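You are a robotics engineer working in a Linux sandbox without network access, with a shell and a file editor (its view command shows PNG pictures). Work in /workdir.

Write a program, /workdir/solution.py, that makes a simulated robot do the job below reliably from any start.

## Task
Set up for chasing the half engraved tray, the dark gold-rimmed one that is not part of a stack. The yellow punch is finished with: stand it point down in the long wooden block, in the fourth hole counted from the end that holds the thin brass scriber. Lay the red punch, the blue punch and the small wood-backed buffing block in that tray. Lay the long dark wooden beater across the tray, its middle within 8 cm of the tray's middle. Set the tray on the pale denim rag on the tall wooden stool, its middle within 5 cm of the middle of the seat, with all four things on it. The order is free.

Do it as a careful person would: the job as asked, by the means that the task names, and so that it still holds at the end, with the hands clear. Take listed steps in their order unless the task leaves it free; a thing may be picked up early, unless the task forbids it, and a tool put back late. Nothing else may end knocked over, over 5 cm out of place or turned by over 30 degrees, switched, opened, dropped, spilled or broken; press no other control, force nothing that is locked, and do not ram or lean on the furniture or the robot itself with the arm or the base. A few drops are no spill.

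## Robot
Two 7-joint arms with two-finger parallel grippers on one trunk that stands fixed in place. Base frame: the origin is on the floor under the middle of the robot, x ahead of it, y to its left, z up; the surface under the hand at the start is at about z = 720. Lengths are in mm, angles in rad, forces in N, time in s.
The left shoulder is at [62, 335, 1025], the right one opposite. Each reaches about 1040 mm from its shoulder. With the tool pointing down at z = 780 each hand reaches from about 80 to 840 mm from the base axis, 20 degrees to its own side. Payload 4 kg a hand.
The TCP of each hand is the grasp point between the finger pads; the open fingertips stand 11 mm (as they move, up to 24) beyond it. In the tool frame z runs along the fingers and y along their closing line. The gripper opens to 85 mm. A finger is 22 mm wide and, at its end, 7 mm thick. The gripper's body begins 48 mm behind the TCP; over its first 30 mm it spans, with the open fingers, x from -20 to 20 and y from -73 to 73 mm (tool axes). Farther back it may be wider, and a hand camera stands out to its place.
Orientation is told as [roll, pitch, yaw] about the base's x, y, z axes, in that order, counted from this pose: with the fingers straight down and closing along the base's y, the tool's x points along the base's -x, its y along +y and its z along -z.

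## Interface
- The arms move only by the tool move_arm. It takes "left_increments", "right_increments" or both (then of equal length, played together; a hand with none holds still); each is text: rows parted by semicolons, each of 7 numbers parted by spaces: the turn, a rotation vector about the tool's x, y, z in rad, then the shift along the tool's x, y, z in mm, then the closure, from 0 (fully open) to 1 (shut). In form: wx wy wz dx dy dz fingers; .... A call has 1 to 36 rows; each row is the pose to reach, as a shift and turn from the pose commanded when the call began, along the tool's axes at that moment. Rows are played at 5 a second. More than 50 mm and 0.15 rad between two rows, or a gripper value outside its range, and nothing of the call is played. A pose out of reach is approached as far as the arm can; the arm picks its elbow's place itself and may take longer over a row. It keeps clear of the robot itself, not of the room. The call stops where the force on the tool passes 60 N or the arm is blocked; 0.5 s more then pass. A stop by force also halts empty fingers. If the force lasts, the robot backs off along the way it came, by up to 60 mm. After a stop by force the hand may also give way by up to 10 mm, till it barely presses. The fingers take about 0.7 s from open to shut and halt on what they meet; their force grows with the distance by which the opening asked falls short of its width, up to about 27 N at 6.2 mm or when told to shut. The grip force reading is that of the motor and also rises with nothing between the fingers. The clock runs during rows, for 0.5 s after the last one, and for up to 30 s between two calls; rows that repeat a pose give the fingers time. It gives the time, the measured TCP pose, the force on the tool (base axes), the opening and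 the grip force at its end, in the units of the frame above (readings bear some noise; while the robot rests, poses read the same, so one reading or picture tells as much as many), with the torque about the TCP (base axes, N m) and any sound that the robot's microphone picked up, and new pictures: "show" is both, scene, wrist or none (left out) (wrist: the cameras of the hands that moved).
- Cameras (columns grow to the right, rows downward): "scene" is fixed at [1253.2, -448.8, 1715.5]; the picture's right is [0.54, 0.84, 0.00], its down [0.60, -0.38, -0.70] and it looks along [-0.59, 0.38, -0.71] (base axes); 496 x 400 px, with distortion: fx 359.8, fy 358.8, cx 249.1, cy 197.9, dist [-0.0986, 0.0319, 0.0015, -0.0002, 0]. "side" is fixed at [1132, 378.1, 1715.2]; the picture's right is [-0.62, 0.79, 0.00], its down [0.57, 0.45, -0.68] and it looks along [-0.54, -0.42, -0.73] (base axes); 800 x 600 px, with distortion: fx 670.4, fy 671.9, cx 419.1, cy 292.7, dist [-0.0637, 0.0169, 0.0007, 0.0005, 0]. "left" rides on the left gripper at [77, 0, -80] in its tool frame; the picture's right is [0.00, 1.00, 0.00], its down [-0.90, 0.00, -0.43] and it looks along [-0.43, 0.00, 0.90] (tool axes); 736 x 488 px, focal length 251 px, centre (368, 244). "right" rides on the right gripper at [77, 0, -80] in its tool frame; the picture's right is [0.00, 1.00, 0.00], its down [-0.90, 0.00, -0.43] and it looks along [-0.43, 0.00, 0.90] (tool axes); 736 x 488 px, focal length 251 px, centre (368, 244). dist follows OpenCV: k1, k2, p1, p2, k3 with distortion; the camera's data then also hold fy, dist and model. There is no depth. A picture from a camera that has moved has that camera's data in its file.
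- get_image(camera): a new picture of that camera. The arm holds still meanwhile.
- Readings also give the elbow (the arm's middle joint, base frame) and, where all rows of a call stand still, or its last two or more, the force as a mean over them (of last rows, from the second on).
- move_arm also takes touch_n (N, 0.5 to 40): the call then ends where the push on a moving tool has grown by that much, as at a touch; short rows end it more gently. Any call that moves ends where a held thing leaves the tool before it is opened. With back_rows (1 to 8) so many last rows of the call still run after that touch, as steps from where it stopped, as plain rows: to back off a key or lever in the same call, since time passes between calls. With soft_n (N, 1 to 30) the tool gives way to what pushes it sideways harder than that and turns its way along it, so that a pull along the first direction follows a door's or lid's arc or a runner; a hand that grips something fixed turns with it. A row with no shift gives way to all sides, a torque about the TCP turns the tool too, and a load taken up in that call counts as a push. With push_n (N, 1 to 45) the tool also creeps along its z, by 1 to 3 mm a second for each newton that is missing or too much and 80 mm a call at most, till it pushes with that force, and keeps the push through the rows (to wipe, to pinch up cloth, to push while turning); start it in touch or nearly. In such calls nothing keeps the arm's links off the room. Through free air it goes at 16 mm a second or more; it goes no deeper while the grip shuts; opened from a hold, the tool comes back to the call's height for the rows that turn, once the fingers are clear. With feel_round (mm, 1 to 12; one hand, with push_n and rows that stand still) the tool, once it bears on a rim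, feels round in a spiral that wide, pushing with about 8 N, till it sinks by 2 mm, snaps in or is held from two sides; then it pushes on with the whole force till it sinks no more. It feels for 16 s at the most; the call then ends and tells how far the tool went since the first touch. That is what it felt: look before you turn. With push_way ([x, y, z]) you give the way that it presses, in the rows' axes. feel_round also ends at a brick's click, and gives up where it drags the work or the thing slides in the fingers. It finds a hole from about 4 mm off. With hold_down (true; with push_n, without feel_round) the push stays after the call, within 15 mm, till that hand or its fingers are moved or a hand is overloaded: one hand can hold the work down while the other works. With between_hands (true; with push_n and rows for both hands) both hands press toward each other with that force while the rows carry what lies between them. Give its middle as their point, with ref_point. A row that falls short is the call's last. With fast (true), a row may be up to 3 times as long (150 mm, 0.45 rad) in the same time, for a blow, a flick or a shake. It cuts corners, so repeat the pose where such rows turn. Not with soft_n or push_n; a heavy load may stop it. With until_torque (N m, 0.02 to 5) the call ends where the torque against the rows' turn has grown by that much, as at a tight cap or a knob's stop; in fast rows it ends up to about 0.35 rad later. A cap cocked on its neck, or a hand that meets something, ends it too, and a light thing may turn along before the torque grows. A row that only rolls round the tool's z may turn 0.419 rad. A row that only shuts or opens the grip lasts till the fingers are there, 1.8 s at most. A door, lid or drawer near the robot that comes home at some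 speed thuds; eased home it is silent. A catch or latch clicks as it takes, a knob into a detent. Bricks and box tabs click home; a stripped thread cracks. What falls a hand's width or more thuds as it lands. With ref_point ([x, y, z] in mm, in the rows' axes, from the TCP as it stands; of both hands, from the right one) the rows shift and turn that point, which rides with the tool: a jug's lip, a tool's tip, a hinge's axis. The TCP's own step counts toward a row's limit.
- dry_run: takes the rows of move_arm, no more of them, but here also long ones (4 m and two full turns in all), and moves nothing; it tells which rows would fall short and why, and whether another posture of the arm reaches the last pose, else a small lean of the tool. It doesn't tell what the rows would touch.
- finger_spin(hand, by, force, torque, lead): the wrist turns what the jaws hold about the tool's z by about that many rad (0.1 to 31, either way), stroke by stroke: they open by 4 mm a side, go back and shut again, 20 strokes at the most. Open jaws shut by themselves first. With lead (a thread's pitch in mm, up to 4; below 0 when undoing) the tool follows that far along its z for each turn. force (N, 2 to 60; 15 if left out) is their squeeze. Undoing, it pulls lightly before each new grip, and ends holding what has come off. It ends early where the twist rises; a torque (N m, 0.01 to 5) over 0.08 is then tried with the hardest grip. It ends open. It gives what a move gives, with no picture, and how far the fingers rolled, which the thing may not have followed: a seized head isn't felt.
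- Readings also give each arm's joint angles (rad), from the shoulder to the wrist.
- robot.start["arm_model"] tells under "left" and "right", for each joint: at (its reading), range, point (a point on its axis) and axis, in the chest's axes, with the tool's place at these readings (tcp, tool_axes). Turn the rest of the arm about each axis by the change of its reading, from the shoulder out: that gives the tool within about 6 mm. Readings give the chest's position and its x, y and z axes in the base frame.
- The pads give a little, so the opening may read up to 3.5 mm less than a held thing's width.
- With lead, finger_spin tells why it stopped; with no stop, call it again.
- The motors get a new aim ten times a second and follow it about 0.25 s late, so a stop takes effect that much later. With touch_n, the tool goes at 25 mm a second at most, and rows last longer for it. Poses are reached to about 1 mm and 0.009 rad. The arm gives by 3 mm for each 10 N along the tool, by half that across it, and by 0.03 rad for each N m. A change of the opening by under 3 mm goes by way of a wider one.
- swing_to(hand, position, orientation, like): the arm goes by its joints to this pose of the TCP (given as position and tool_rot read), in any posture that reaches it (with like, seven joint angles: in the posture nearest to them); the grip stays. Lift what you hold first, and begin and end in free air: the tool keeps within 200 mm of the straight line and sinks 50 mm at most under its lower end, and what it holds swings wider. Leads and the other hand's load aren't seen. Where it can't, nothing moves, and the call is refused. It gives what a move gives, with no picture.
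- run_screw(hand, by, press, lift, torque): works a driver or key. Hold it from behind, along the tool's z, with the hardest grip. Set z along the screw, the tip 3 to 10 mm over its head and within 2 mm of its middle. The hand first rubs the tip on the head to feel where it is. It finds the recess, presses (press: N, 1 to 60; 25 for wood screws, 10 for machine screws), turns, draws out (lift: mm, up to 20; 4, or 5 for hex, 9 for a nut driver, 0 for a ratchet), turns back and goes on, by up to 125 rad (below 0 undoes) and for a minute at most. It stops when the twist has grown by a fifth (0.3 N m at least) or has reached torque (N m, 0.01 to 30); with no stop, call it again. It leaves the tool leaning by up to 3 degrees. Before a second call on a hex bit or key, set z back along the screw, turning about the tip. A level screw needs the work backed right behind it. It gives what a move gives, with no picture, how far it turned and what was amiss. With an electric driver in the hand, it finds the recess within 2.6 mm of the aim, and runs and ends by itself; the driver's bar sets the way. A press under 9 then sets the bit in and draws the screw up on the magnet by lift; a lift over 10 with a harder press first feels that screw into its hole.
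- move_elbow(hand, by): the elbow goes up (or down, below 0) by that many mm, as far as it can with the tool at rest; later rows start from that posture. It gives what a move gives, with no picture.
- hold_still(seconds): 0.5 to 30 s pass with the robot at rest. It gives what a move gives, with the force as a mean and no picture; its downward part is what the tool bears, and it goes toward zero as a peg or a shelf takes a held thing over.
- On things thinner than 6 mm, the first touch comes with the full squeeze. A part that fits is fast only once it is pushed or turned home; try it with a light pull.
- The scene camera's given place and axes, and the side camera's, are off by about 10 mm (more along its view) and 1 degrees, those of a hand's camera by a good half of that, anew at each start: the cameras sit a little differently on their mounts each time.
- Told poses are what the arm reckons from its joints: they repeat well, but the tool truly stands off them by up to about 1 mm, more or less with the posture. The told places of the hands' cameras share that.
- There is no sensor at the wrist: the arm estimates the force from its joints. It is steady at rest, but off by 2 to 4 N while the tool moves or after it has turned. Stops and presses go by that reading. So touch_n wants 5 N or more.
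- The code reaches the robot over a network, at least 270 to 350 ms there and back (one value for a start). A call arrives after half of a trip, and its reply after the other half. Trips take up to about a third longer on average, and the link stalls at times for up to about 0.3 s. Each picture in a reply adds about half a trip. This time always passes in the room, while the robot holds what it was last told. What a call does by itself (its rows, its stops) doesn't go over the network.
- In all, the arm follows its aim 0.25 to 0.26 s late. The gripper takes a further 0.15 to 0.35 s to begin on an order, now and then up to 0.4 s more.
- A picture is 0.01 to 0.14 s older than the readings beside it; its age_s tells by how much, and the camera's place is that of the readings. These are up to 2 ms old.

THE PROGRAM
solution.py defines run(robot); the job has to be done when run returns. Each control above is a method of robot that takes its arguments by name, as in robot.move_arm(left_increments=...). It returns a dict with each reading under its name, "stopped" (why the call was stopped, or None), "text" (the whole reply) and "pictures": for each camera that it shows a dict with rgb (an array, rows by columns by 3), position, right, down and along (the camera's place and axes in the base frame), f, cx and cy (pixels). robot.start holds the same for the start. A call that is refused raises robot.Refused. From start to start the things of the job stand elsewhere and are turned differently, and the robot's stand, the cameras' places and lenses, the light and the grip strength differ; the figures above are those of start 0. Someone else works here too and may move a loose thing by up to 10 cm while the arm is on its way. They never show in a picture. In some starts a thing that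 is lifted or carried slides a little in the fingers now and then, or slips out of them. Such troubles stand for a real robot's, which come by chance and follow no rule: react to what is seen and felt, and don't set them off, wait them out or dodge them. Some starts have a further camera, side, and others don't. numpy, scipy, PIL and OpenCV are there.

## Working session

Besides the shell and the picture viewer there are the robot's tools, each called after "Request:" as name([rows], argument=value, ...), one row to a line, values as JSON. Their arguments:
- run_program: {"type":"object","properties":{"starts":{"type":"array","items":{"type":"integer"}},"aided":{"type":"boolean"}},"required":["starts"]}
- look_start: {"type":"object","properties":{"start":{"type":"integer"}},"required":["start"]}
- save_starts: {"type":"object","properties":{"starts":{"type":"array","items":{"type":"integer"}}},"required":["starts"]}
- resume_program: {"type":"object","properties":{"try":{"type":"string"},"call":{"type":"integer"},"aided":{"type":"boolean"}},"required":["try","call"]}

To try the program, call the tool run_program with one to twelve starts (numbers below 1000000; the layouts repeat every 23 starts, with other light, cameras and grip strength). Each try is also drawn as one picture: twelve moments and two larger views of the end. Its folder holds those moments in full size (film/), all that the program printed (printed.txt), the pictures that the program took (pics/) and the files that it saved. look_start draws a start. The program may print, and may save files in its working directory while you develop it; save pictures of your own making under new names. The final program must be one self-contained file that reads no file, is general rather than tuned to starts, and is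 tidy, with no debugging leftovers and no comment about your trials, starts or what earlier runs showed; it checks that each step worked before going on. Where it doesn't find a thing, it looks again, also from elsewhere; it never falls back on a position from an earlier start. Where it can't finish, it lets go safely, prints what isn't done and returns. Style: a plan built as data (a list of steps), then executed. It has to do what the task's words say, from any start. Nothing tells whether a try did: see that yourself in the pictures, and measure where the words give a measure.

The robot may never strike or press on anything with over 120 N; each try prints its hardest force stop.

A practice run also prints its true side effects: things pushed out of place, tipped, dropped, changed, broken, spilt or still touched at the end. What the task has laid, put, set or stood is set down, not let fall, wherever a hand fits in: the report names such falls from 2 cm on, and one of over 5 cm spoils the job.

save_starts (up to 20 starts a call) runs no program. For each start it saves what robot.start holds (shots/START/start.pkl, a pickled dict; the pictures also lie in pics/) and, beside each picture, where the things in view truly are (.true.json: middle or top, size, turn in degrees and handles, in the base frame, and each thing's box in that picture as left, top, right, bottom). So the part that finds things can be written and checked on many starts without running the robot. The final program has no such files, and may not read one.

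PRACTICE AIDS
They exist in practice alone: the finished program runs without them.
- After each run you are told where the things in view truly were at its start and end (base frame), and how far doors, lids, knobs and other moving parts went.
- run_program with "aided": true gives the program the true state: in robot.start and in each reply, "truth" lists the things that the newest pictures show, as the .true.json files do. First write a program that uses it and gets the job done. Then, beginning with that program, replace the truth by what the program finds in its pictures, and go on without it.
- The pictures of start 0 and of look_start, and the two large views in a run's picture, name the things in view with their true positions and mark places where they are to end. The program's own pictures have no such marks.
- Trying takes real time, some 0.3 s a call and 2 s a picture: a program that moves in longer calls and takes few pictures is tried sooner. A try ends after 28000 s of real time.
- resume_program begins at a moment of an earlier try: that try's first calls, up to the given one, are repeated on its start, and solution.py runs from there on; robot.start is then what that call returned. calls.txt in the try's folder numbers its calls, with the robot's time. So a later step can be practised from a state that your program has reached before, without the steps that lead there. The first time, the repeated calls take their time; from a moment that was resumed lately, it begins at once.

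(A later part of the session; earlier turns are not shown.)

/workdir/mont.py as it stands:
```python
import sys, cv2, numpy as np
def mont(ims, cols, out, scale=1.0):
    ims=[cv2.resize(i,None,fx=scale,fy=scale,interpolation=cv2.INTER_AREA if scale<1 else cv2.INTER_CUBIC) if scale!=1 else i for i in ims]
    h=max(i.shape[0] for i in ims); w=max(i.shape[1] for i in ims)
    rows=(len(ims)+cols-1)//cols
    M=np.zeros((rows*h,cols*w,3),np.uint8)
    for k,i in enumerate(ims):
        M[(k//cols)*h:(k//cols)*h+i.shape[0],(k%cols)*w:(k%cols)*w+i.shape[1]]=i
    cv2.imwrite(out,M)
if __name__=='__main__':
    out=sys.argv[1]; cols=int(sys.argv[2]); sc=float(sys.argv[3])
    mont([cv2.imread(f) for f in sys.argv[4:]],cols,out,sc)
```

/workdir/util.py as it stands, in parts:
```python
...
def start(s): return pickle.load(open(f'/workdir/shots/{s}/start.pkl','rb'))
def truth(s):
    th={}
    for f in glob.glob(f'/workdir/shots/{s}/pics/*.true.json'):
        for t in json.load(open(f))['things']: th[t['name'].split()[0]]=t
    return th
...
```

```bash
cd /workdir; cat src/b_view.py
```

```text
# ------------------------------------------------------------------ pictures

NOMINAL_TABLE = 720.0


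class Patch:
    """A level grid of places, onto which pictures are mapped as seen from straight above."""

    def __init__(self, centre, half, step):
        self.step = step
        counts = np.ceil(np.broadcast_to(half, 2) / step).astype(int)
        self.corner = vec(centre[0], centre[1]) - counts * step
        self.shape = tuple(2 * counts + 1)
        self.xy = self.place(np.moveaxis(np.indices(self.shape), 0, -1))

    def place(self, cell):
        return self.corner + np.asarray(cell, float) * self.step

    def at_height(self, z):
        return np.dstack([self.xy, np.broadcast_to(z, self.shape)])


def ramp(values, start, end):
    return np.clip((values - start) / (end - start), 0, 1)


# How well a pixel fits each look, from log(red / green), log(green / blue) and log brightness,
# all three counted from the table's colour.
LOOKS = {
    "yellow": lambda rg, gb, light: ramp(gb, 0.35, 0.9) * ramp(rg, 0.7, 0.45) * ramp(light, -0.9, -0.6),
    "red": lambda rg, gb, light: ramp(rg, 0.45, 1.0) * ramp(gb, 0.4, 0.1),
    "blue": lambda rg, gb, light: ramp(rg + gb, -0.45, -0.9) * ramp(light, 0.1, -0.2),
    "gold": lambda rg, gb, light: ramp(gb, 0.12, 0.5) * ramp(rg, 0.7, 0.45),
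    "wood": lambda rg, gb, light: ramp(rg, 0.09, 0.17) * ramp(gb, 0.03, 0.13) * ramp(rg + gb, 0.85, 0.6),
    "brown": lambda rg, gb, light: ramp(rg - 0.35 * gb, 0.02, 0.07) * ramp(rg, 0.4, 0.25) * ramp(light, -1.2, -0.85),
    "denim": lambda rg, gb, light: ramp(rg, -0.03, -0.07) * ramp(gb, -0.02, -0.07) * ramp(light, -0.4, -0.1),
    "brass": lambda rg, gb, light: ramp(gb, 0.3, 0.55) * ramp(rg, 0.7, 0.45),
    "dark": lambda rg, gb, light: ramp(light, -0.55, -1.2),
    "light": lambda rg, gb, light: ramp(light, -0.9, 0.2),
}


@dataclass(eq=False)
class Camera:
    """What is learnt about a hand camera: its offset from the told mount, and its colour cast."""
    mount: np.ndarray = field(default_factory=lambda: np.zeros(6))
    table_colour: np.ndarray = None


class View:
    """A picture from a hand camera. Its pose follows the mount correction as that is refined."""

    def __init__(self, picture, camera, blockers):
        axes = np.column_stack([picture[k] for k in ("right", "down", "along")])
        self.told = pose(picture["position"], Rotation.from_matrix(axes).as_matrix())
        self.camera, self.blockers, self.looks = camera, blockers, {}
        self.focal, self.centre = picture["f"], vec(picture["cx"], picture["cy"])
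        self.rgb = np.asarray(picture["rgb"], np.float32) + 4
        self.grey = np.log(self.rgb.mean(axis=2))
        self.mask()
        if camera.table_colour is None:
            colours, seen = self.sample(Patch((500, 0), (250, 500), 5).at_height(NOMINAL_TABLE), self.rgb)
            camera.table_colour = np.median(colours[seen], axis=0)

    @property
    def pose(self):
        return self.told @ pose(self.camera.mount[:3], turn(self.camera.mount[3:]))

    @property
    def place(self):
        return self.pose[:3, 3]

    def mask(self):
        """Marks as unseen the pixels that the robot's own spheres cover."""
        height, width = self.rgb.shape[:2]
        rays = self.rays(np.dstack(np.meshgrid(np.arange(1.5, width, 4), np.arange(1.5, height, 4))))
        rays /= np.linalg.norm(rays, axis=2, keepdims=True)
        toward, radii = self.blockers[:, :3] - self.place, self.blockers[:, 3] + 3
        tangents = (toward ** 2).sum(axis=1) - radii ** 2
        outside = tangents > 30 ** 2
        clear = (rays @ toward[outside].T < np.sqrt(tangents[outside])).all(axis=2)
        self.clear = cv2.resize(clear.astype(np.float32), (width, height))

    def rays(self, pixels):
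        T = self.pose
        return (np.asarray(pixels) - self.centre) / self.focal @ T[:3, :2].T + T[:3, 2]

    def project(self, points):
        local = carry(inverse(self.pose), points)
        return self.centre + self.focal * local[..., :2] / np.maximum(local[..., 2:], 1e-3)

    def on_plane(self, pixels, z):
        """Where the rays through these pixels meet the height z."""
        place, rays = self.place, self.rays(pixels)
        return place + rays * ((z - place[2]) / rays[..., 2])[..., None]

    def look(self, name):
        if name not in self.looks:
            r, g, b = np.moveaxis(np.log(blur(self.rgb, 0.7) / self.camera.table_colour), 2, 0)
            self.looks[name] = blur(LOOKS[name](r - g, g - b, (r + g + b) / 3), 0.7)
        return self.looks[name]

    def sample(self, points, image):
        """The image's values at a 2D array of points, and whether each of them is seen."""
        pixels = np.clip(self.project(points), -9, 9999).astype(np.float32)
        values = cv2.remap(image, pixels, None, cv2.INTER_LINEAR, borderMode=cv2.BORDER_REPLICATE)
        return values, cv2.remap(self.clear, pixels, None, cv2.INTER_LINEAR) > 0.99


def blur(image, sigma):
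    return cv2.GaussianBlur(np.asarray(image, np.float32), (0, 0), sigma)


def peak_of(scores):
    """The best cell of a score map, to a fraction of a cell, and its score."""
    cell = np.unravel_index(np.argmax(scores), scores.shape)
    fine = vec(*cell)
    for axis, step in enumerate(np.eye(2, dtype=int)):
        if 0 < cell[axis] < scores.shape[axis] - 1:
            a, b, c = (scores[tuple(cell + k * step)] for k in (-1, 0, 1))
            fine[axis] += 0.5 * (a - c) / min(a - 2 * b + c, -1e-9)
    return fine, float(scores[cell])


def grain(view, patch, z):
    """The fine texture of the plane z, free of shading, and where it is seen."""
    grey, seen = view.sample(patch.at_height(z), view.grey)
    return np.clip(blur(grey, 0.8) - blur(grey, 5), -0.06, 0.06), seen


def calibrate(views, table):
    """Corrects the camera mounts until all views agree on the table top. Gives the table's height."""
    mounts = [camera.mount for camera in dict.fromkeys(view.camera for view in views)]
    patch, size = Patch((560, 0), (380, 720), 2.0), 14

    def pairs_of_pixels(reach):
        maps = [grain(view, patch, table) for view in views]
        whole = [ndimage.minimum_filter(seen, 2 * size + 9, mode="constant") for _, seen in maps]
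        edge, found = size + reach, []
        cells = list(itertools.product(*(range(edge, n - edge, 16) for n in patch.shape)))
        for a, b in itertools.combinations(range(len(views)), 2):
            places = []
            for i, j in cells:
                if whole[a][i, j] and whole[b][i, j]:
                    piece = maps[a][0][i - size:i + size + 1, j - size:j + size + 1]
                    around = maps[b][0][i - edge:i + edge + 1, j - edge:j + edge + 1]
                    cell, score = peak_of(cv2.matchTemplate(around, piece, cv2.TM_CCOEFF_NORMED))
                    if score > 0.7 and np.abs(cell - reach).max() < reach - 0.5:
                        places.append([[*patch.place((i, j)), table], [*patch.place(cell - reach + (i, j)), table]])
            if places:
                places = np.array(places)
                found.append([(views[v], views[v].project(places[:, k])) for k, v in enumerate((a, b))])
        return found

    def misfit(x, matches):
        for mount, values in zip(mounts, x[1:].reshape(-1, 6)):
            mount[:] = values * (1, 1, 1, 0.002, 0.002, 0.002)
        gaps = [(a.on_plane(u, x[0]) - b.on_plane(v, x[0]))[:, :2].ravel() for (a, u), (b, v) in matches]
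        return np.concatenate([*gaps, [(x[0] - NOMINAL_TABLE) / 3], x[1:] / 8])

    x = np.r_[table, np.concatenate([m / (1, 1, 1, 0.002, 0.002, 0.002) for m in mounts])]
    for reach, scales in ((16, (5.0, 1.5)), (4, (0.7,))):
        matches = pairs_of_pixels(reach)
        for scale in scales:
            x = optimize.least_squares(misfit, x, args=(matches,), loss="cauchy", f_scale=scale, max_nfev=25).x
        table = x[0]
        agreeing = int((np.abs(misfit(x, matches)) < 1.5).sum() // 2)
    for view in views:
        view.mask()
    return table, agreeing
```

```bash
cd /workdir; cat src/c_find.py
```

```text
# ------------------------------------------------------------------ the things
# A thing's frame has its origin in the middle, x along its length (toward a punch's point) and z up.

YELLOW, RED, BLUE = "yellow punch", "red punch", "blue punch"
BUFFER, BEATER, TRAY, BLOCK, SEAT = "buffing block", "beater", "tray", "punch block", "seat"
PUNCHES = (YELLOW, RED, BLUE)

HOLES = np.linspace(-100, 100, 6)       # along the block, from the scriber's end
HOLE_DEPTH = 34.0
TRAY_RADIUS, TRAY_FLOOR_RADIUS = 161.0, 105.0
TRAY_PROFILE = ((0, 105, 127, 152, 161), (-10, -10, -5, 16, 21))     # radius, height of the inner face


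def area(xs, ys, z=0.0):
    return np.array([(x, y, z) for x in xs for y in ys], float)


def span(half, step):
    return np.linspace(-half, half, int(2 * half / step) + 1)


def outline(half_x, half_y, offsets, step, z=0.0):
    """Points along a rectangle's sides, moved outward by each of the offsets."""
    sides = [area(span(half_x, step), (-half_y - d, half_y + d), z) for d in offsets]
    ends = [area((-half_x - d, half_x + d), span(half_y, step), z) for d in offsets]
    return np.vstack(sides + ends)


def rings(radii, z, count=72):
    return np.array([heading(a) * r + UP * z for r in radii for a in np.arange(count) * 360 / count])


def spheres(points, radius):
    return np.column_stack([points, np.full(len(points), radius)])


@dataclass(frozen=True)
class Kind:
    half: tuple         # half of the length, width and height
    cues: tuple         # (look, points in the thing's frame, weight); the first one marks the thing
    body: np.ndarray    # spheres that fill it
    least: float = 0.5  # the lowest score at which it counts as seen


def punch_kind(colour):
    sleeve = span(20, 2.5) + 3.5
    return Kind((48, 6.5, 6.5), (
        (colour, area(sleeve, span(5.5, 1.3)), 1.0),
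        (colour, area(sleeve, (-10.5, -9, -7.5, 7.5, 9, 10.5)), -0.6),
        (colour, area((-24, -22, -20, 27, 29, 31), (-4, 0, 4)), -0.4),
        ("light", area(range(-42, -22, 3), (-2.5, 0, 2.5)), -0.35),
        ("light", area(range(29, 42, 2), (-1.5, 0, 1.5)), 0.25),
    ), spheres(area(span(42, 7), [0]), 6.3), least=0.4)


def around_holes(points):
    return np.vstack([points + (x, 0, 0) for x in HOLES])


KINDS = {
    YELLOW: punch_kind("yellow"),
    RED: punch_kind("red"),
    BLUE: punch_kind("blue"),
    BUFFER: Kind((35, 22.5, 17), (
        ("wood", area(span(33, 4), span(21, 3), 8), 1.0),
        ("wood", outline(35, 22.5, (2, 5, 8), 5, 8), -1.0),
    ), spheres(np.vstack([area(span(26, 13), span(13.5, 13), z) for z in (-8, 8)]), 9)),
    BEATER: Kind((179, 23.5, 15), (
        ("brown", area(span(168, 8), span(20, 5), 3), 1.0),
        ("brown", area(span(165, 10), (-33, -29, -26, 26, 29, 33), 3), -0.6),
        ("brown", area((-192, -187, -182, 182, 187, 192), (-10, 0, 10), 3), -0.2),
        ("brown", area((-176, -171, -166, 166, 171, 176), (-10, 0, 10), 3), 0.2),
    ), spheres(area(span(164, 14), (-9, 9)), 14.5), least=0.6),
    BLOCK: Kind((130, 36, 21), (
        ("wood", area(span(126, 9), (-33, -25, -15, 15, 25, 33), 21), 0.6),
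        ("wood", area(span(126, 9), (-43, -39, 39, 43), 21), -0.2),
        ("wood", area((-160, -150, -140, -134, 134, 140, 150, 160), span(30, 10), 21), -0.3),
        ("wood", area((-126, -120, -114, 114, 120, 126), span(30, 10), 21), 0.3),
        ("dark", around_holes(outline(6, 6, (1.5, 0, -3), 4, 21)), 0.8),
        ("dark", around_holes(outline(6, 6, (3.5, 5), 4, 21)), -0.8),
    ), np.empty((0, 4)), least=0.8),
    TRAY: Kind((161, 161, 21), (
        ("gold", np.vstack([rings([155], 17), rings([157.5], 19), rings([160], 20)]), 1.0),
        ("gold", rings((163, 165), 20), -0.7),
        ("gold", rings((144, 148), 11), -0.3),
    ), np.vstack([spheres(rings([r], z, 48), 8) for r, z in ((153, 13), (122, -3), (85, -12.5))]), least=0.2),
}


def standing(T):
    return T[2, 0] < -0.7


def upright(place, facing):
    """The frame of a punch that stands point down, its z toward the bearing `facing`."""
    return pose(place, about("z", facing) @ about("y", 90))


def box_distance(T, half):
    def distance(points):
        out = np.abs(carry(inverse(T), points)) - half
        return np.linalg.norm(np.maximum(out, 0), axis=-1) + np.minimum(out.max(axis=-1), 0)
    return distance


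def post_distance(centre, radius, top):
    """Distance to something round that reaches up to top(r) at the radius r."""
    def distance(points):
        r = np.linalg.norm(points[..., :2] - centre[:2], axis=-1)
        out, above = r - radius, points[..., 2] - top(r)
        return np.hypot(np.maximum(out, 0), np.maximum(above, 0)) + np.minimum(np.maximum(out, above), 0)
    return distance


class Scene:
    """Where things are believed to be."""

    def __init__(self):
        self.table = NOMINAL_TABLE
        self.poses = {}
        self.seen_from = {}     # how far away the camera was at the sighting that is kept
        self.seat_half = None   # half of the seat's length and width
        self.stacks = []        # (x, y, top) of the stacks of trays
        self.tools = []         # frames, in the block's frame, of the other tools that stand in it

    def place(self, name):
        return self.poses[name][:3, 3]

    def hole(self, number):
        """The middle of a hole's mouth, counted from 1 at the scriber's end."""
        return carry(self.poses[BLOCK], (HOLES[number - 1], 0, KINDS[BLOCK].half[2]))

    def ground(self, name, xy):
        """The height of what the named thing could lie on at these places."""
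        points = np.concatenate([xy, np.zeros_like(xy[..., :1])], axis=-1)
        height = np.full(xy.shape[:-1], self.table)
        supports = {TRAY: [SEAT], BLOCK: [], BUFFER: [SEAT, TRAY], BEATER: [SEAT, TRAY]}
        for support in supports.get(name, [BLOCK, SEAT, TRAY]):
            if support in self.poses:
                T, half = self.poses[support], (*self.seat_half, 0) if support == SEAT else KINDS[support].half
                local = carry(inverse(T), points)
                if support == TRAY:
                    r = np.linalg.norm(local[..., :2], axis=-1)
                    height = np.where(r < TRAY_RADIUS + 2, T[2, 3] + np.interp(r, *TRAY_PROFILE), height)
                else:
                    height = np.where((np.abs(local[..., :2]) < half[:2]).all(axis=-1), T[2, 3] + half[2], height)
        return height

    def resting(self, name, spots):
        """The poses in which the thing would lie at these spots (x, y, yaw)."""
        length, _, thickness = KINDS[name].half
        along = np.linspace(0.1, 1, 30) * (length - 4 if name not in (TRAY, BLOCK) else 1)
        ahead = np.column_stack([np.cos(np.radians(spots[:, 2])), np.sin(np.radians(spots[:, 2]))])
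        props = []
        for side in (-1, 1):
            heights = self.ground(name, spots[:, None, :2] + side * along[:, None] * ahead[:, None])
            props.append((along[np.argmax(heights + 1e-3 * along, axis=1)], heights.max(axis=1)))
        (back, low), (front, high) = props
        slope = np.clip((high - low) / (back + front), -0.6, 0.6)
        poses = levels(spots, low + slope * back + thickness)
        poses[:, :3, :3] = poses[:, :3, :3] @ Rotation.from_rotvec(np.outer(-np.arctan(slope), (0, 1, 0))).as_matrix()
        return poses

    def obstacles(self):
        """Distance functions of everything that is known to stand in the way, by name."""
        found = {"table": lambda points: points[..., 2] - self.table}
        for name, T in self.poses.items():
            if name == TRAY:
                found[name] = post_distance(T[:3, 3], TRAY_RADIUS, lambda r, z=T[2, 3]: z + np.interp(r, *TRAY_PROFILE))
            elif name == SEAT:
                found[name] = box_distance(shifted(T, -400 * UP), (*np.add(self.seat_half, (20, 60)), 400))
            else:
                found[name] = box_distance(T, KINDS[name].half)
        for i, tool in enumerate(self.tools):
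            found[f"tool {i}"] = box_distance(self.poses[BLOCK] @ tool, (45, 7, 7))
        for i, stack in enumerate(self.stacks):
            found[f"stack {i}"] = post_distance(stack, TRAY_RADIUS + 25, lambda r, z=stack[2]: z + 15)
        return found


# ------------------------------------------------------------------ finding things

def levels(spots, heights):
    poses = np.tile(np.eye(4), (len(spots), 1, 1))
    poses[:, :3, :3] = Rotation.from_rotvec(np.outer(np.radians(spots[:, 2]), UP)).as_matrix()
    poses[:, :2, 3], poses[:, 2, 3] = spots[:, :2], heights
    return poses


def scores(cues, poses, views):
    """How well the cues fit the views at each of the poses. What is mostly hidden scores less."""
    total, visible = 0.0, None
    for look, points, weight in cues:
        places = np.einsum("mij,nj->mni", poses[:, :3, :3], points) + poses[:, None, :3, 3]
        samples = [view.sample(places, view.look(look)) for view in views]
        count = sum(seen.sum(axis=1) for _, seen in samples)
        total = total + weight * sum((values * seen).sum(axis=1) for values, seen in samples) / np.maximum(count, 1)
        if visible is None:
            visible = np.any([seen for _, seen in samples], axis=0).mean(axis=1)
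    return total * ramp(visible, 0.3, 0.6)


def climb(score, start, steps, rounds=40):
    """A pattern search for the best score near start."""
    moves = np.array(list(itertools.product(*[(0, -1, 1) if s else (0,) for s in steps]))) * steps
    best, scale = np.array(start, float), 1.0
    for _ in range(rounds):
        tried = score(best + scale * moves)
        pick = int(np.argmax(tried))
        best = best + scale * moves[pick]
        scale *= 0.5 if pick == 0 else 1.0
        if scale < 0.04:
            break
    return best, float(tried[pick])


def look_map(views, look, points):
    """A look, averaged over the views that see each of the points."""
    samples = [view.sample(points, view.look(look)) for view in views]
    return (sum(values * seen for values, seen in samples) / np.maximum(sum(seen for _, seen in samples), 1)).astype(np.float32)


def summits(values, patch, count, apart):
    """The places of the highest local maxima of a map."""
    cells = np.argwhere((values == ndimage.maximum_filter(values, int(apart / patch.step) | 1)) & (values > 0.08))
    return patch.place(cells[np.argsort(-values[tuple(cells.T)])[:count]])


def rim_map(views, patch, z):
    """For each place, how much of a gold rim goes round it at the height z."""
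    n = int(TRAY_RADIUS / patch.step) + 2
    ring = ramp(np.abs(np.hypot(*(np.indices((2 * n + 1,) * 2) - n)) * patch.step - 157), 4 + patch.step, 3)
    return cv2.filter2D(look_map(views, "gold", patch.at_height(z)), -1, ring / ring.sum(), borderType=cv2.BORDER_CONSTANT)


def find_lying(scene, name, views, near, reach):
    """The best fit (pose, score) for a thing that lies within reach of the place near."""
    kind = KINDS[name]
    length, width, thickness = kind.half
    patch = Patch(near, np.add(reach, length), 3.0 if name in PUNCHES else 4.0)
    if name == TRAY:
        supports = {scene.table, scene.place(SEAT)[2] if SEAT in scene.poses else scene.table}
        likely = np.max([rim_map(views, patch, z + 40) for z in supports], axis=0)
        yaws, slides, steps = [0], np.zeros(1), (3, 3, 0)
    else:
        look, points, _ = kind.cues[0]
        marked = look_map(views, look, patch.at_height(scene.ground(name, patch.xy) + thickness + points[0, 2]))
        likely = blur(marked, 0.8 * width / patch.step) - blur(marked, 2 * width / patch.step)
        yaws = np.arange(0, 360 if name in PUNCHES else 180, 6 if length > 100 else 15)
        step = min(0.5 * width, 6)
        slides, steps = span(length, step), (step, step, np.degrees(step / length))
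    spots = np.array([[(*xy, yaw) for yaw in yaws] for xy in summits(likely, patch, 30, 30)])
    if not len(spots):
        return None, 0.0

    def score(tried):
        poses = scene.resting(name, tried)
        beyond = np.maximum(np.abs(tried[:, :2] - near[:2]) - reach, 0).sum(axis=1)
        return scores(kind.cues, poses, views) - 0.5 * np.abs(poses[:, 2, 0]) - 0.004 * beyond

    def settle(spot):
        for _ in range(2):
            line = spot + np.outer(slides, heading(spot[2]))
            spot, best = climb(score, line[np.argmax(score(line))], steps)
        return spot, best

    first = score(spots.reshape(-1, 3)).reshape(spots.shape[:2])
    seeds = [spots[i, first[i].argmax()] for i in np.argsort(-first.max(axis=1))[:4]]
    if name in scene.poses:
        seeds.append(vec(*scene.place(name)[:2], bearing(scene.poses[name][:3, 0])))
    spot, best = max(map(settle, seeds), key=lambda fit: fit[1])
    return scene.resting(name, spot[None])[0], best


def find_standing(scene, name, views):
    """The best fit (pose, score) for a punch that stands in one of the block's holes."""
    cues = [(look, points[points[:, 0] < 8], weight) for look, points, weight in KINDS[name].cues[:4]]
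    fits = []
    for number in range(1, len(HOLES) + 1):
        point = scene.hole(number) - HOLE_DEPTH * UP

        def leaned(leans, view):
            frame = upright((0, 0, 48), bearing(view.place - point))
            return np.array([pose(point, turn(np.radians([*lean, 0]))) @ frame for lean in leans])

        def score(leans):
            return sum(scores(cues, leaned(leans, v), [v]) for v in views) / len(views) - 0.002 * (leans ** 2).sum(axis=1) + 0.15

        lean, best = climb(score, (0, 0), (2, 2), rounds=8)
        fits.append((leaned([lean], views[0])[0], best))
    return max(fits, key=lambda fit: fit[1])


def find(scene, name, views, near, reach):
    """The pose of a thing that the views show near that place, or None."""
    T, score = find_lying(scene, name, views, near, reach)
    if name in PUNCHES and BLOCK in scene.poses and flat_distance(scene.place(BLOCK), near) < np.max(reach) + 130:
        T, score = max((T, score), find_standing(scene, name, views), key=lambda fit: fit[1])
    find.score = score
    return T if score > KINDS[name].least else None


def read_block(scene, views):
    """Points the block's frame away from the scriber's end and notes the other tools in it.
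    False if the scriber cannot be told in these views."""
    def tool_in(x, lean):
        return pose((x, 0, 21 - HOLE_DEPTH), turn(np.radians([*lean, 0]))) @ upright((0, 0, 79), 0)

    leans = [lean for lean in itertools.product(range(-21, 22, 3), repeat=2) if np.hypot(*lean) < 23]
    shaft = area(span(35, 5), [0])
    ends = []
    for x in (HOLES[0], HOLES[-1]):
        frames = np.array([tool_in(x, lean) for lean in leans])
        brass = [scores([("brass", shaft, 1.0)], scene.poses[BLOCK] @ frames, [view]) for view in views]
        agreed = np.mean(brass, axis=0)
        ends.append((agreed.max(), frames[agreed.argmax()]))
    read_block.ends = [e[0] for e in ends]
    (weak, _), (strong, scriber) = sorted(ends, key=lambda end: end[0])
    if strong < 0.25 or strong < 1.6 * weak:
        return False
    if scriber[0, 3] > 0:
        scene.poses[BLOCK], scriber = scene.poses[BLOCK] @ level((0, 0, 0), 180), level((0, 0, 0), 180) @ scriber
    scene.tools = [scriber]
    for number in range(2, len(HOLES) + 1):
        mouth = level(scene.hole(number), bearing(scene.poses[BLOCK][:3, 0]))[None]
        empty = max(scores([("dark", area(span(5, 2), span(5, 2)), 1.0)], mouth, [view])[0] for view in views)
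        known = any(flat_distance(scene.place(n), mouth[0, :3, 3]) < 15 for n in PUNCHES if n in scene.poses)
        read_block.ends.append(empty)
        if empty < 0.7 and not known:
            scene.tools.append(upright((HOLES[number - 1], 0, 39), 0))
    return True


def find_stacks(scene, views):
    """The tall stacks of trays, as (x, y, top)."""
    patch, rims = Patch((600, 0), (550, 1100), 6.0), []
    for z in np.arange(scene.table + 100, scene.table + 450, 7):
        cell, score = peak_of(rim_map(views, patch, z))
        rims.append((score, *patch.place(cell), z))
    least, stacks = max(0.2, 0.7 * max(rims)[0]), []
    for score, *place in reversed(rims):
        if score > least and all(flat_distance(place, other) > TRAY_RADIUS for other in stacks):
            stacks.append(vec(*place))
    return stacks


def denim_patches(views):
    """The middles of denim-coloured patches that stand high above the table, placed by stereo."""
    for view in views:
        denim = cv2.erode((view.look("denim") * view.clear > 0.7).astype(np.uint8), np.ones((7, 7), np.uint8))
        count, labels, stats, _ = cv2.connectedComponentsWithStats(denim)
        for label in sorted(range(1, count), key=lambda i: -stats[i, cv2.CC_STAT_AREA])[:3]:
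            rows, columns = np.nonzero(cv2.dilate((labels == label).astype(np.uint8), np.ones((9, 9), np.uint8)))
            pixels = np.column_stack([columns, rows])[None, ::1 + len(rows) // 3000]
            own = view.grey[pixels[..., 1], pixels[..., 0]]

            def agreement(z):
                samples = [other.sample(view.on_plane(pixels, z), other.grey) for other in views if other is not view]
                return max(np.corrcoef(own[seen], grey[seen])[0, 1] if seen.mean() > 0.5 else 0 for grey, seen in samples)

            if len(rows) > 1500 and view.rays(pixels)[..., 2].max() < -0.1:
                z = max(np.arange(NOMINAL_TABLE + 150, view.place[2] - 100, 4.0), key=agreement, default=NOMINAL_TABLE)
                z = max(z + span(4, 0.5), key=agreement)
                if agreement(z) > 0.6:
                    yield view.on_plane(pixels, z)[0].mean(axis=0)


def find_seat(views):
    """The top of the stool and its half sizes, from the bare wood round the rag; or None."""
    for rag in denim_patches(views):
        patch = Patch(rag, 380, 2.0)

        def agreed(look):
            samples = [view.sample(patch.at_height(rag[2]), view.look(look)) for view in views]
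            least = np.min([np.where(seen, values, 1) for values, seen in samples], axis=0)
            return (least > 0.45) & (sum(seen for _, seen in samples) >= 2)

        wood = agreed("brown")
        top = cv2.morphologyEx((wood | agreed("denim")).astype(np.uint8), cv2.MORPH_CLOSE, np.ones((5, 5), np.uint8))
        top = cv2.morphologyEx(top, cv2.MORPH_OPEN, cv2.getStructuringElement(cv2.MORPH_ELLIPSE, (15, 15)))
        labels = cv2.connectedComponents(top)[1]
        wood &= (labels == labels[patch.shape[0] // 2, patch.shape[1] // 2]) & (labels > 0)
        if wood.sum() * patch.step ** 2 > 8000:
            middle, (length, width), yaw = cv2.minAreaRect(patch.xy[wood].astype(np.float32))
            if length < width:
                length, width, yaw = width, length, yaw + 90
            if width > 150 and length < 480:
                return level((*middle, rag[2]), yaw), (length / 2, width / 2)
    return None
```

```bash
cd /workdir; cat xlib.py; echo ------; cat e8.py; echo -----; cat dev.py; echo ----; cat util.py; echo ---; cat t6.py
```

```text
import numpy as np, cv2, pickle
from scipy.spatial.transform import Rotation as Rot
np.set_printoptions(precision=2,suppress=True,linewidth=160)
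R0=np.diag([-1.,1.,-1.])
def V(*a): return np.array(a,float)
def unit(v): return np.asarray(v,float)/np.linalg.norm(v)
def rv(v): return Rot.from_rotvec(v).as_matrix()
def logr(R): return Rot.from_matrix(R).as_rotvec()
def tool(az,tilt,cam_top=True):
    """tool leaning by tilt (deg) so that it points toward azimuth az (deg)"""
    a,t=np.radians(az),np.radians(tilt)
    h=V(np.cos(a),np.sin(a),0); z=h*np.sin(t)-V(0,0,1)*np.cos(t); x=h*np.cos(t)+V(0,0,1)*np.sin(t)
    if not cam_top: x=-x
    return np.column_stack([x,np.cross(z,x),z])
def clo(gap): return float(np.clip(1-gap/85.,0,1))
class X:
    def __init__(s,robot):
        s.r=robot; s.last=robot.start; s.grip={'left':0.,'right':0.}
        s.cmd={h:s.pose(h) for h in s.grip}
        s.st0=robot.start if 'arm_model' in robot.start else None
    def pose(s,h):
        return np.array(s.last[h+'_position'],float), Rot.from_euler('xyz',s.last[h+'_tool_rot']).as_matrix()@R0
    def rep(s,h,tag=''):
        l=s.last; p,R=s.pose(h); cp,cR=s.cmd[h]
        print(f"{tag:10s} t={l['clock']:.1f} {h[0]} p={p} dp={p-cp} dr={logr(R@cR.T)*1000} F={l[h+'_wrist_force']} T={l[h+'_torque']} gap={l[h+'_finger_gap']} gf={l[h+'_finger_force']} q={np.array(l[h+'_joint angles'])} el={l[h+'_elbow']} stop={l['stopped']}")
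    def go(s,tg,step=40,rstep=0.13,grip=None,hold=0,tag='',**kw):
        """tg: {hand:[(p,R),...]}"""
        n=len(next(iter(tg.values()))); paths={h:[] for h in tg}; cur={h:s.cmd[h] for h in tg}
        for i in range(n):
            k=1
            for h in tg:
                p,R=tg[h][i]; k=max(k,int(np.ceil(max(np.linalg.norm(p-cur[h][0])/step,np.linalg.norm(logr(cur[h][1].T@R))/rstep))))
            for h in tg:
                p,R=tg[h][i]; p0,Ra=cur[h]; w=logr(Ra.T@R)
                paths[h]+=[(p0+(p-p0)*j/k,Ra@rv(w*j/k)) for j in range(1,k+1)]; cur[h]=(np.array(p,float),R)
        for h in tg:
            paths[h]+=[paths[h][-1]]*hold
            if grip is not None: s.grip[h]=grip
        N=len(paths[h]); show=kw.pop('show',None)
        for a in range(0,N,36):
            args=dict(kw)
            if show and a+36>=N: args['show']=show
            for h in tg:
                p0,Ra=s.cmd[h]
                args[h+'_increments']=';'.join(' '.join(f'{v:.5f}' for v in [*logr(Ra.T@R),*(Ra.T@(p-p0)),s.grip[h]]) for p,R in paths[h][a:a+36])
            s.last=s.r.move_arm(**args)
            for h in tg:
                s.cmd[h]=paths[h][a:a+36][-1]; s.rep(h,tag)
            extra=[l for l in s.last['text'].split('\n') if not l.startswith(('clock','left_','right_','chest')) and 'joints allow' not in l]
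            if extra: print('    >>',extra)
            if s.last['stopped'] or 'out of reach' in s.last['text']:
                for h in tg: s.cmd[h]=s.pose(h)
                return False
        return True
    def to(s,h,p,R=None,**kw): return s.go({h:[(np.array(p,float),s.cmd[h][1] if R is None else R)]},**kw)
    def by(s,h,d,**kw): return s.to(h,s.cmd[h][0]+np.array(d,float),**kw)
    def fingers(s,h,g,**kw): return s.by(h,(0,0,0),grip=g,**kw)
    def swing(s,h,p,R,like=None):
        kw={} if like is None else dict(like=list(map(float,like)))
        s.last=s.r.swing_to(hand=h,position=list(map(float,p)),orientation=list(map(float,Rot.from_matrix(R@R0.T).as_euler('xyz'))),**kw)
        s.cmd[h]=(np.array(p,float),R); s.rep(h,'swing')
    def still(s,h,t=1.0,tag='still'):
        s.last=s.r.hold_still(seconds=t); s.rep(h,tag)
    def pic(s,c):
        r=s.r.get_image(camera=c); return r['pictures'][c]
    def truth(s,r=None):
        r=r or s.r.start
        T=r['truth']; T=T['things'] if isinstance(T,dict) else T
        return {t['name'].split()[0]:t for t in T}
def rod(a,t):
    K=np.array([[0,-a[2],a[1]],[a[2],0,-a[0]],[-a[1],a[0],0]]); return np.eye(3)+np.sin(t)*K+(1-np.cos(t))*K@K
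class Kin:
    def __init__(s,st,h):
        m=st['arm_model'][h]; A=np.array(st['chest axes']).T; o=np.array(st['chest position'])
        s.q0=np.array(m['at']); s.lim=np.array(m['range']); s.pt=np.array(m['point'])@A.T+o; s.ax=np.array([unit(A@a) for a in m['axis']])
        s.tcp=A@m['tcp']+o; s.R=Rot.from_matrix(A@np.array(m['tool_axes']).T).as_matrix()
    def fk(s,q):
        R=np.eye(3); t=np.zeros(3); P=[];W=[]
        for p,a,d in zip(s.pt,s.ax,q-s.q0):
            P.append(R@p+t); W.append(R@a); Q=rod(a,d); t=t+R@(p-Q@p); R=R@Q
        return R@s.tcp+t,R@s.R,np.array(P),np.array(W)
    def ik(s,p,R,q,it=60,m=0.03):
        q=np.array(q,float)
        for i in range(it):
            c,Rc,P,W=s.fk(q); e=np.r_[(p-c)/300,logr(R@Rc.T)]
            if np.linalg.norm(e)<1e-3: break
            J=np.vstack([np.cross(W,c-P).T/300,W.T])
            for _ in range(3):
                d=J.T@np.linalg.solve(J@J.T+2e-3*np.eye(6),e)
                bad=((q<=s.lim[:,0]+m+1e-6)&(d<0))|((q>=s.lim[:,1]-m-1e-6)&(d>0))
                if not bad.any(): break
                J=J*~bad
            q=np.clip(q+d*min(1,0.4/max(1e-9,np.abs(d).max())),s.lim[:,0]+m,s.lim[:,1]-m)
        return q,np.linalg.norm(e)
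def best_q(K,p,R,pref=V(0.2,0.7,0,1.7,0,0.8,0)):
    out=[]
    for q5 in (-1.2,0,1.2):
      for q7 in (-2,0,2):
        s=pref.copy(); s[4]=q5; s[6]=q7
        q,e=K.ik(p,R,s,m=0.1)
        if e<2e-3: out.append((np.sum(((q-pref)*V(.5,.5,1.5,0,.6,.3,.3))**2)+(3 if q[5]<-0.2 else 0),q))
    return min(out,key=lambda a:a[0])[1] if out else None
def rim(C,az,elev,r,z,cam,skew=0):
    """tool pinching the wall at azimuth az; r,z: place of the TCP; cam=+1: camera counter-clockwise"""
    a,e=np.radians(az),np.radians(elev); o=V(np.cos(a),np.sin(a),0); t=V(-o[1],o[0],0)
    zt=-o*np.cos(e)-V(0,0,1)*np.sin(e); xt=cam*t; R=np.column_stack([xt,np.cross(zt,xt),zt])
    n=V(0,0,1)*np.cos(e)-o*np.sin(e)
    return V(C[0],C[1],z)+r*o, rv(n*np.radians(skew))@R
------
def tt(r,x):
    T=r['truth']; T=T['things'] if isinstance(T,dict) else T
    l=x.last
    print('t=%.0f gap=%.1f gf=%.1f'%(l['clock'],l['left_finger_gap'],l['left_finger_force']),l['left_wrist_force'],l['left_torque'],[(t['name'][:4],t.get('centre'),t.get('tilt')) for t in T if t['name'].split()[0] in ('half',)],np.array(l['left_joint angles']),x.pose('left')[0]-x.cmd['left'][0],l['stopped'])
def run(robot):
    x=X(robot); T=x.truth(); x.rep=lambda *a:None
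    C=V(*T['half']['centre']); S=V(*T['seat']['top'])+V(-13,-10,0)
    AZ=111
    x.go({'left':[(V(400,330,1050),tool(10,0,False))],'right':[(V(350,-450,1100),tool(-90,0,False))]},show='wrist')
    T.update(x.truth(x.last)); C=V(*T['half']['centre'])
    p,R=rim(C,AZ,37,152,753,1); pre=p-R[:,2]*45
    x.go({'left':[(pre+V(30,0,130),R)]},grip=clo(22)); x.to('left',pre); x.to('left',p,step=10); x.fingers('left',1.0,hold=8,show='wrist'); tt(x.last,x)
    x.by('left',(0,0,30),step=5,show='wrist');  tt(x.last,x)
    x.by('left',(25,-25,60),step=15,show='wrist'); tt(x.last,x)
    x.by('left',(0,0,320),step=20,show='wrist'); tt(x.last,x)
    p,R=rim(S,150,37,152,753+356+50,1)
    x.to('left',p,R,step=20,rstep=0.06,show='wrist'); tt(x.last,x)
    x.by('left',(0,0,-30),step=8); x.by('left',(0,0,-25),step=2.5,touch_n=8,show='wrist'); tt(x.last,x)
    x.fingers('left',clo(22),hold=2); x.by('left',-R[:,2]*55,step=10,show='wrist'); tt(x.last,x)
    x.to('left',S+V(-220,0,230),tool(-5,58),grip=0,show='wrist')
-----
import glob, json, os, time, sys, re
exec(''.join(open(f).read() for f in sorted(glob.glob('/workdir/src/[a-c]_*.py'))))
from util import truth, loadpic
from mont import mont
np.set_printoptions(precision=2,suppress=True,linewidth=170)
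CAM=pose((77,0,-80),np.column_stack([(0,1,0),unit(vec(-0.9,0,-0.43)),unit(vec(-0.43,0,0.9))]))
def load(run,names=None,gap=85):
    cams={'left':Camera(),'right':Camera()}; mounts={h:c.mount for h,c in cams.items()}; out=[]
    for f in sorted(glob.glob(f'/workdir/runs/{run}/pics/*_left.png')+glob.glob(f'/workdir/runs/{run}/pics/*_right.png')):
        p=loadpic(f); h='left' if 'left' in f else 'right'
        told=pose(p['position'],np.column_stack([p[k] for k in ('right','down','along')]))
        v=View(p,cams[h],carry_spheres(told@inverse(CAM),hand_spheres(gap))); v.hand=h; v.name=os.path.basename(f)[:-4]; out.append(v)
    return out,mounts
def bgr(a): return np.clip(a[...,::-1],0,255).astype(np.uint8).copy()
STARTS=[0,5,6,7,8,9,10,11,12,13,14,15]

import pickle
def loadcal(s):
    vs,m=load(f'009_start{s}'); tab,mm=pickle.load(open('/workdir/cal.pkl','rb'))[s]
    for h in m: m[h][:]=mm[h]
    for v in vs: v.mask()
    return vs[:-2],tab
def top(v,c,z,half,step):
    P=Patch(c,half,step); im,seen=v.sample(P.at_height(z),v.rgb); im=im.copy(); im[~seen]=im[~seen]*0.5+vec(70,0,70)
    return bgr(im)
----
import pickle, json, glob, cv2, numpy as np
from mont import mont
def start(s): return pickle.load(open(f'/workdir/shots/{s}/start.pkl','rb'))
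def truth(s):
    th={}
    for f in glob.glob(f'/workdir/shots/{s}/pics/*.true.json'):
        for t in json.load(open(f))['things']: th[t['name'].split()[0]]=t
    return th
def proj(p,P):
    P=np.asarray(P,float)-p['position']
    x=P@p['right']; y=P@p['down']; z=P@p['along']
    z=np.where(z>1,z,np.nan); x=x/z; y=y/z
    if 'dist' in p:
        k1,k2,p1,p2,k3=p['dist']; r=x*x+y*y; g=1+k1*r+k2*r*r+k3*r**3
        x,y=x*g+2*p1*x*y+p2*(r+2*x*x), y*g+p1*(r+2*y*y)+2*p2*x*y
    return np.stack([p['f']*x+p['cx'],p.get('fy',p['f'])*y+p['cy']],-1)
def ortho(p,c,z,half,res=1.0):
    n=int(2*half/res); a=(np.arange(n)-n/2+.5)*res
    X,Y=np.meshgrid(c[0]-a,c[1]-a,indexing='ij')
    uv=np.nan_to_num(proj(p,np.stack([X,Y,np.full_like(X,z)],-1)),nan=-1).astype(np.float32)
    return cv2.remap(p['rgb'][...,::-1].copy(),uv[...,0],uv[...,1],cv2.INTER_CUBIC)
def loadpic(path):
    d=json.load(open(path[:-4]+'.json'))
    p={k:(np.array(v) if isinstance(v,list) else v) for k,v in d.items()}
    p['rgb']=cv2.imread(path)[...,::-1].copy()
    return p
---
from dev import *
def err(T,t,sym=180):
    if T is None: return 'NONE'
    d=T[:3,3]-vec(*t['centre']); y=(bearing(T[:3,0])-t['yaw']+sym/2)%sym-sym/2
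    return '(%.0f %.0f %.0f|%.0f)'%(*d,y)
for s in STARTS:
    vs,tab=loadcal(s); T=truth(s); sc=Scene(); sc.table=tab; C=vec(*T['half']['centre'])
    T['block']=dict(centre=C+(0,300,0),yaw=90); T['yellow']['yaw']=0
    t=time.time(); sv=vs[:6]; o=[]
    S2,_=find_seat(vs[4:6]); o.append('seat2 '+err(S2,dict(centre=C+(402,222,335),yaw=28))); S,sc.seat_half=find_seat(vs[4:7][::-1]); o.append('seat '+err(S,dict(centre=C+(402,222,335),yaw=28))); sc.poses[SEAT]=S
    st=find_stacks(sc,sv); o.append('stacks '+str(np.round([a-(C[0],C[1],0) for a in st])))
    for n,k in ((TRAY,'half'),(BLOCK,'block'),(YELLOW,'yellow'),(RED,'red'),(BLUE,'blue'),(BUFFER,'felt'),(BEATER,'wooden')):
        F=find(sc,n,sv[:4],vec(560,0),vec(380,750)); o.append(n[:4]+err(F,T[k],360 if n in PUNCHES else 180)+'%.2f'%find.score)
        if F is not None: sc.poses[n]=F
    ok=read_block(sc,sv[:4]); o.append('%s'%ok)
    print(s,'%.1fs'%(time.time()-t),*o); o=[]
    for n,k,i in ((TRAY,'half',7),(BLOCK,'block',8),(BLOCK,'block',9),(YELLOW,'yellow',7),(RED,'red',9),(BLUE,'blue',8),(BLUE,'blue',9),(BUFFER,'felt',9),(BEATER,'wooden',10)):
        F=find(sc,n,[vs[i]],vec(*T[k]['centre']),130); o.append(n[:4]+err(F,T[k],360 if n in PUNCHES else 180)+'%.2f'%find.score)
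    print('     ',*o)
```

View /workdir/start0/pics/000_side.png

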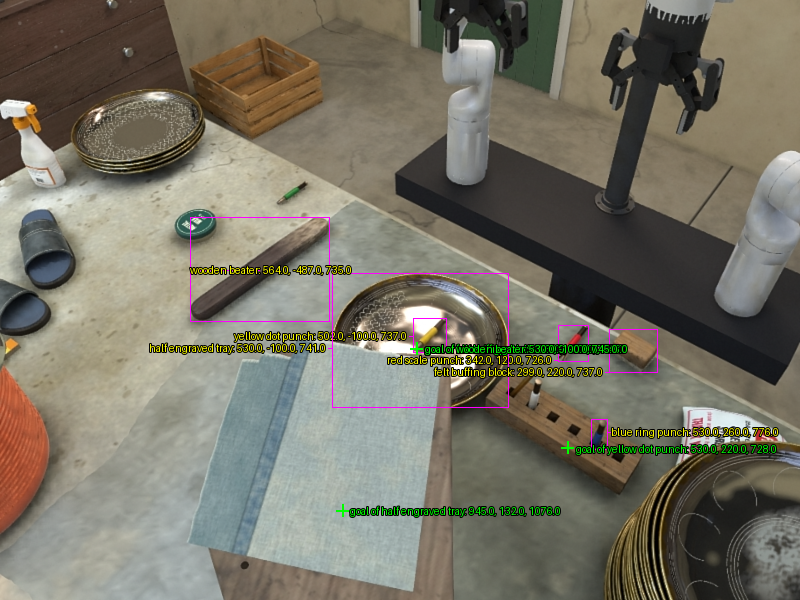

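```bash
cd /workdir; python -c "
from util import *
for k,t in truth(0).items(): print(k,{a:b for a,b in t.items() if a!='box'})
s=start(0); print(s['arm_model']['left']); print(s['text'][:1500])
"; cat e7.py; ls runs | tail -30; cat e6.py | head -70
```

```text
yellow {'name': 'yellow dot punch', 'centre': [502.0, -100.0, 737.0], 'size': [13.0, 13.0, 96.0], 'yaw': -90.0, 'tilt': 90, 'foot_top_z': [731.0, 744.0]}
third {'name': 'third hole from the left in the punch block', 'top': [530.0, 220.0, 728.0], 'size': [17.0, 17.0], 'yaw': -90.0}
red {'name': 'red scale punch', 'centre': [342.0, 120.0, 726.0], 'size': [13.0, 13.0, 96.0], 'yaw': 0.0, 'tilt': 90, 'foot_top_z': [719.0, 733.0]}
half {'name': 'half engraved tray', 'centre': [530.0, -100.0, 741.0], 'size': [322.0, 322.0, 42.0], 'yaw': -90.0, 'tilt': 0, 'foot_top_z': [720.0, 762.0]}
blue {'name': 'blue ring punch', 'centre': [530.0, 260.0, 776.0], 'size': [13.0, 13.0, 96.0], 'yaw': -90.0, 'tilt': 0, 'foot_top_z': [728.0, 823.0]}
felt {'name': 'felt buffing block', 'centre': [299.0, 220.0, 737.0], 'size': [70.0, 45.0, 34.0], 'yaw': 85.0, 'tilt': 0, 'foot_top_z': [720.0, 754.0]}
wooden {'name': 'wooden beater', 'centre': [564.0, -487.0, 735.0], 'size': [358.0, 47.0, 30.0], 'yaw': 177.0, 'tilt': 0, 'foot_top_z': [720.0, 750.0]}
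seat {'name': 'seat of the work stool', 'top': [945.0, 132.0, 1076.0], 'size': [220.0, 220.0], 'yaw': -90.0}
{'at': [0.44157, 0.10716, -0.14975, 1.14022, 0.01676, 1.89473, 2.55534], 'range': [[-3.05433, 3.05433], [-2.19911, 2.19911], [-3.05433, 3.05433], [0.03491, 2.53073], [-3.05433, 3.05433], [-2.04204, 2.04204], [-3.05433, 3.05433]], 'point': [[60.0, 330.0, -128.4], [62.3, 334.9, 0.0], [85.4, 331.0, 209.2], [102.1, 316.1, 418.4], [263.3, 201.7, 485.0], [346.9, 146.1, 518.8], [346.9, 145.9, 351.3]], 'axis': [[0.0, 0.0, -1.0], [0.4274, 0.9041, 0.0], [0.0967, -0.0457, 0.9943], [0.5568, 0.8305, -0.016], [0.7901, -0.5235, 0.3188], [0.5524, 0.8336, -0.0001], [0.0004, -0.0004, -1.0]], 'slides': [False, False, False, False, False, False, False], 'tcp': [346.9, 145.8, 209.3], 'tool_axes': [[-1.0, -0.0009, -0.0004], [-0.0009, 1.0, -0.0004], [0.0004, -0.0004, -1.0]]}
clock: 0.0
left_position: [346.9, 145.8, 1233.9]
left_tool_rot: [0.0, 0.0, 0.0]
left_wrist_force: [0.0, 0.0, 0.0]
left_torque: [0.0, 0.0, 0.0]
left_finger_gap: 85.1
left_finger_force: 0.1
left_joint angles: [0.442, 0.106, -0.15, 1.14, 0.017, 1.895, 2.555]
left_elbow: [102.0, 316.0, 1443.0]
right_position: [355.5, -123.6, 1234.0]
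right_tool_rot: [-0.002, 0.0, 0.0]
right_wrist_force: [0.0, 0.0, 0.0]
right_torque: [0.0, 0.0, 0.0]
right_finger_gap: 85.1
right_finger_force: 0.1
right_joint angles: [0.602, 0.152, -0.005, 1.087, 0.002, 1.902, 2.534]
right_elbow: [115.0, -299.0, 1441.0]
chest position: [-0.0, -0.1, 1024.8]
chest axes: [[1.0, -0.0002, 0.0], [0.0002, 1.0, 0.0], [0.0, 0.0, 1.0]]
def campose(cam,az,tilt):
    R=tool(az,tilt,True); return V(*cam)-R@V(77,0,-80),R
def run(robot):
    x=X(robot); T=x.truth(); x.rep=lambda *a:None
    C=V(*T['half']['centre']); B=V(*T['wooden']['centre'])
    x.go({'left':[(V(400,230,1200),tool(-90,20))],'right':[(V(380,-420,1130),tool(90,20))]},show='wrist')
    x.to('left',V(540,300,1300),tool(-10,50),show='wrist')
    x.to('left',V(600,40,1300),tool(15,50),show='wrist')
    x.to('left',V(C[0]+220,C[1]+230,1290),tool(-5,58),show='wrist')
    x.to('left',V(C[0]-30,C[1]+50,1200),tool(-20,30))
    x.to('left',*campose((C[0]-20,C[1],1080),-30,25),show='wrist')
    x.to('left',*campose((C[0]-40,C[1]+270,1030),-70,25),show='wrist')
    x.to('left',V(C[0]-150,C[1]+270,880),tool(-135,0),show='wrist')
    x.to('right',*campose((B[0]-50,B[1],1120),60,25),show='wrist')
    x.go({'left':[x.cmd['left']],'right':[x.cmd['right']]},grip=1.0,hold=5,show='wrist')
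    print('GRIP',x.last['left_finger_force'],x.last['right_finger_force'],x.last['clock'])
003_start0
004_start0
005_start0
006_start1
007_start1
008_start0
008_start2
008_start3
008_start4
009_start0
009_start10
009_start11
009_start12
009_start13
009_start14
009_start15
009_start5
009_start6
009_start7
009_start8
009_start9
010_start13
010_start14
010_start6
def tt(r):
    T=r['truth']; T=T['things'] if isinstance(T,dict) else T
    print('   TRUE',[(t['name'][:6],t.get('centre'),t.get('yaw'),t.get('tilt')) for t in T if t['name'].split()[0] in ('half','wooden','red','yellow','felt')])
def run(robot):
    x=X(robot); T=x.truth()
    C=V(*T['half']['centre']); S=V(*T['seat']['top']); B=V(*T['wooden']['centre']); by=(T['wooden']['yaw']+90)%180-90
    AZ=111; o=V(np.cos(np.radians(AZ)),np.sin(np.radians(AZ)),0)
    x.go({'left':[(V(400,330,1050),tool(10,0,False))],'right':[(V(480,-400,1000),tool(-90,0,False))]})
    x.to('right',B+V(0,0,120),tool(by,0,True),show='wrist'); T.update(x.truth(x.last)); B=V(*T['wooden']['centre']); by=(T['wooden']['yaw']+90)%180-90
    x.go({'right':[(B+V(0,0,80),tool(by,0,True)),(V(B[0],B[1],745),tool(by,0,True))]},step=25); x.fingers('right',1.0)
    G=C+o*45; Rb=tool(AZ-90,0,True)
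    x.go({'right':[(V(B[0],B[1],835),tool(by,0,True)),(V(G[0],G[1],835),Rb),(V(G[0],G[1],797),Rb)]},step=35); x.to('right',V(G[0],G[1],783),step=3,touch_n=6)
    x.fingers('right',clo(70)); x.go({'right':[(V(G[0],G[1],900),Rb),(V(450,-350,1050),Rb)]},show='wrist'); tt(x.last)
    T.update(x.truth(x.last)); C=V(*T['half']['centre'])
    p,R=rim(C,AZ,37,151,752.5,1); pre=p-R[:,2]*45
    x.go({'left':[(pre+V(30,0,130),R)]},grip=clo(22)); x.to('left',pre); x.to('left',p,step=10); x.fingers('left',1.0,hold=1)
    x.by('left',(0,0,30),step=5,show='wrist');  tt(x.last)
    x.by('left',(30,-20,60),step=20); x.still('left',2); tt(robot.get_image(camera='left'))
    x.by('left',(-30,20,-90),step=20); x.fingers('left',clo(22))
```

```bash
cd /workdir; wc -l e[1-5].py; grep -il "yellow\|blue" e*.py; cat e2.py | head -40; cat runs/009_start0/calls.txt | head; ls runs/009_start0/pics | head -30
```

```text
  16 e1.py
  17 e2.py
  20 e3.py
  31 e4.py
   9 e5.py
  93 total
e4.py
e6.py
def run(robot):
    x=X(robot); T=x.truth()
    C=V(*T['half']['centre']); H=V(*T['third']['top'])
    x.swing('right',V(500,-330,950),tool(90,45,False),like=V(-0.5,0.9,0,1.7,-0.8,1.1,-0.6))
    x.to('right',V(500,-290,790),tool(90,60,False),show='wrist')
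    x.to('right',V(530,-255,790),tool(90,60,False),show='wrist')
    x.to('right',V(500,-330,850),tool(90,60,False))
    x.swing('left',V(450,100,1100),tool(-45,0,True),like=V(0.5,0.5,0,1.6,0,1.0,-0.3))
    x.to('left',V(C[0],C[1]+40,800),tool(-90,0,True),grip=1.0)
    for (dx,dy) in ((-240,-40),(0,30),(0,70),(0,100),(0,120),(-155,0)):
        x.to('left',V(C[0]+dx,C[1]+dy,800),tool(-90 if dx else 0,0,True))
        x.to('left',V(C[0]+dx,C[1]+dy,735),touch_n=5,step=2,tag='probe',show='wrist' if dy==120 else None)
        x.still('left',0.6)
        x.to('left',V(C[0]+dx,C[1]+dy,800))
    x.to('left',V(600,170,1200),tool(0,20,True),grip=0)
    x.to('left',V(720,150,1300),tool(0,50,True),show='wrist')
    x.fingers('left',1.0,show='wrist')
1 3.5 s move_arm
2 7.0 s move_arm
3 9.9 s move_arm
4 12.1 s move_arm
5 14.8 s move_arm
6 16.8 s move_arm
7 19.4 s move_arm
8 22.5 s move_arm
9 24.5 s move_arm
10 27.4 s move_arm
000_left.json
000_left.png
000_right.json
000_right.png
000_scene.json
000_scene.png
000_side.json
000_side.png
001_left.json
001_left.png
001_right.json
001_right.png
002_left.json
002_left.png
004_left.json
004_left.png
005_left.json
005_left.png
008_left.json
008_left.png
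009_left.json
009_left.png
011_left.json
011_left.png
012_right.json
012_right.png
014_left.json
014_left.png
014_right.json
014_right.png
```

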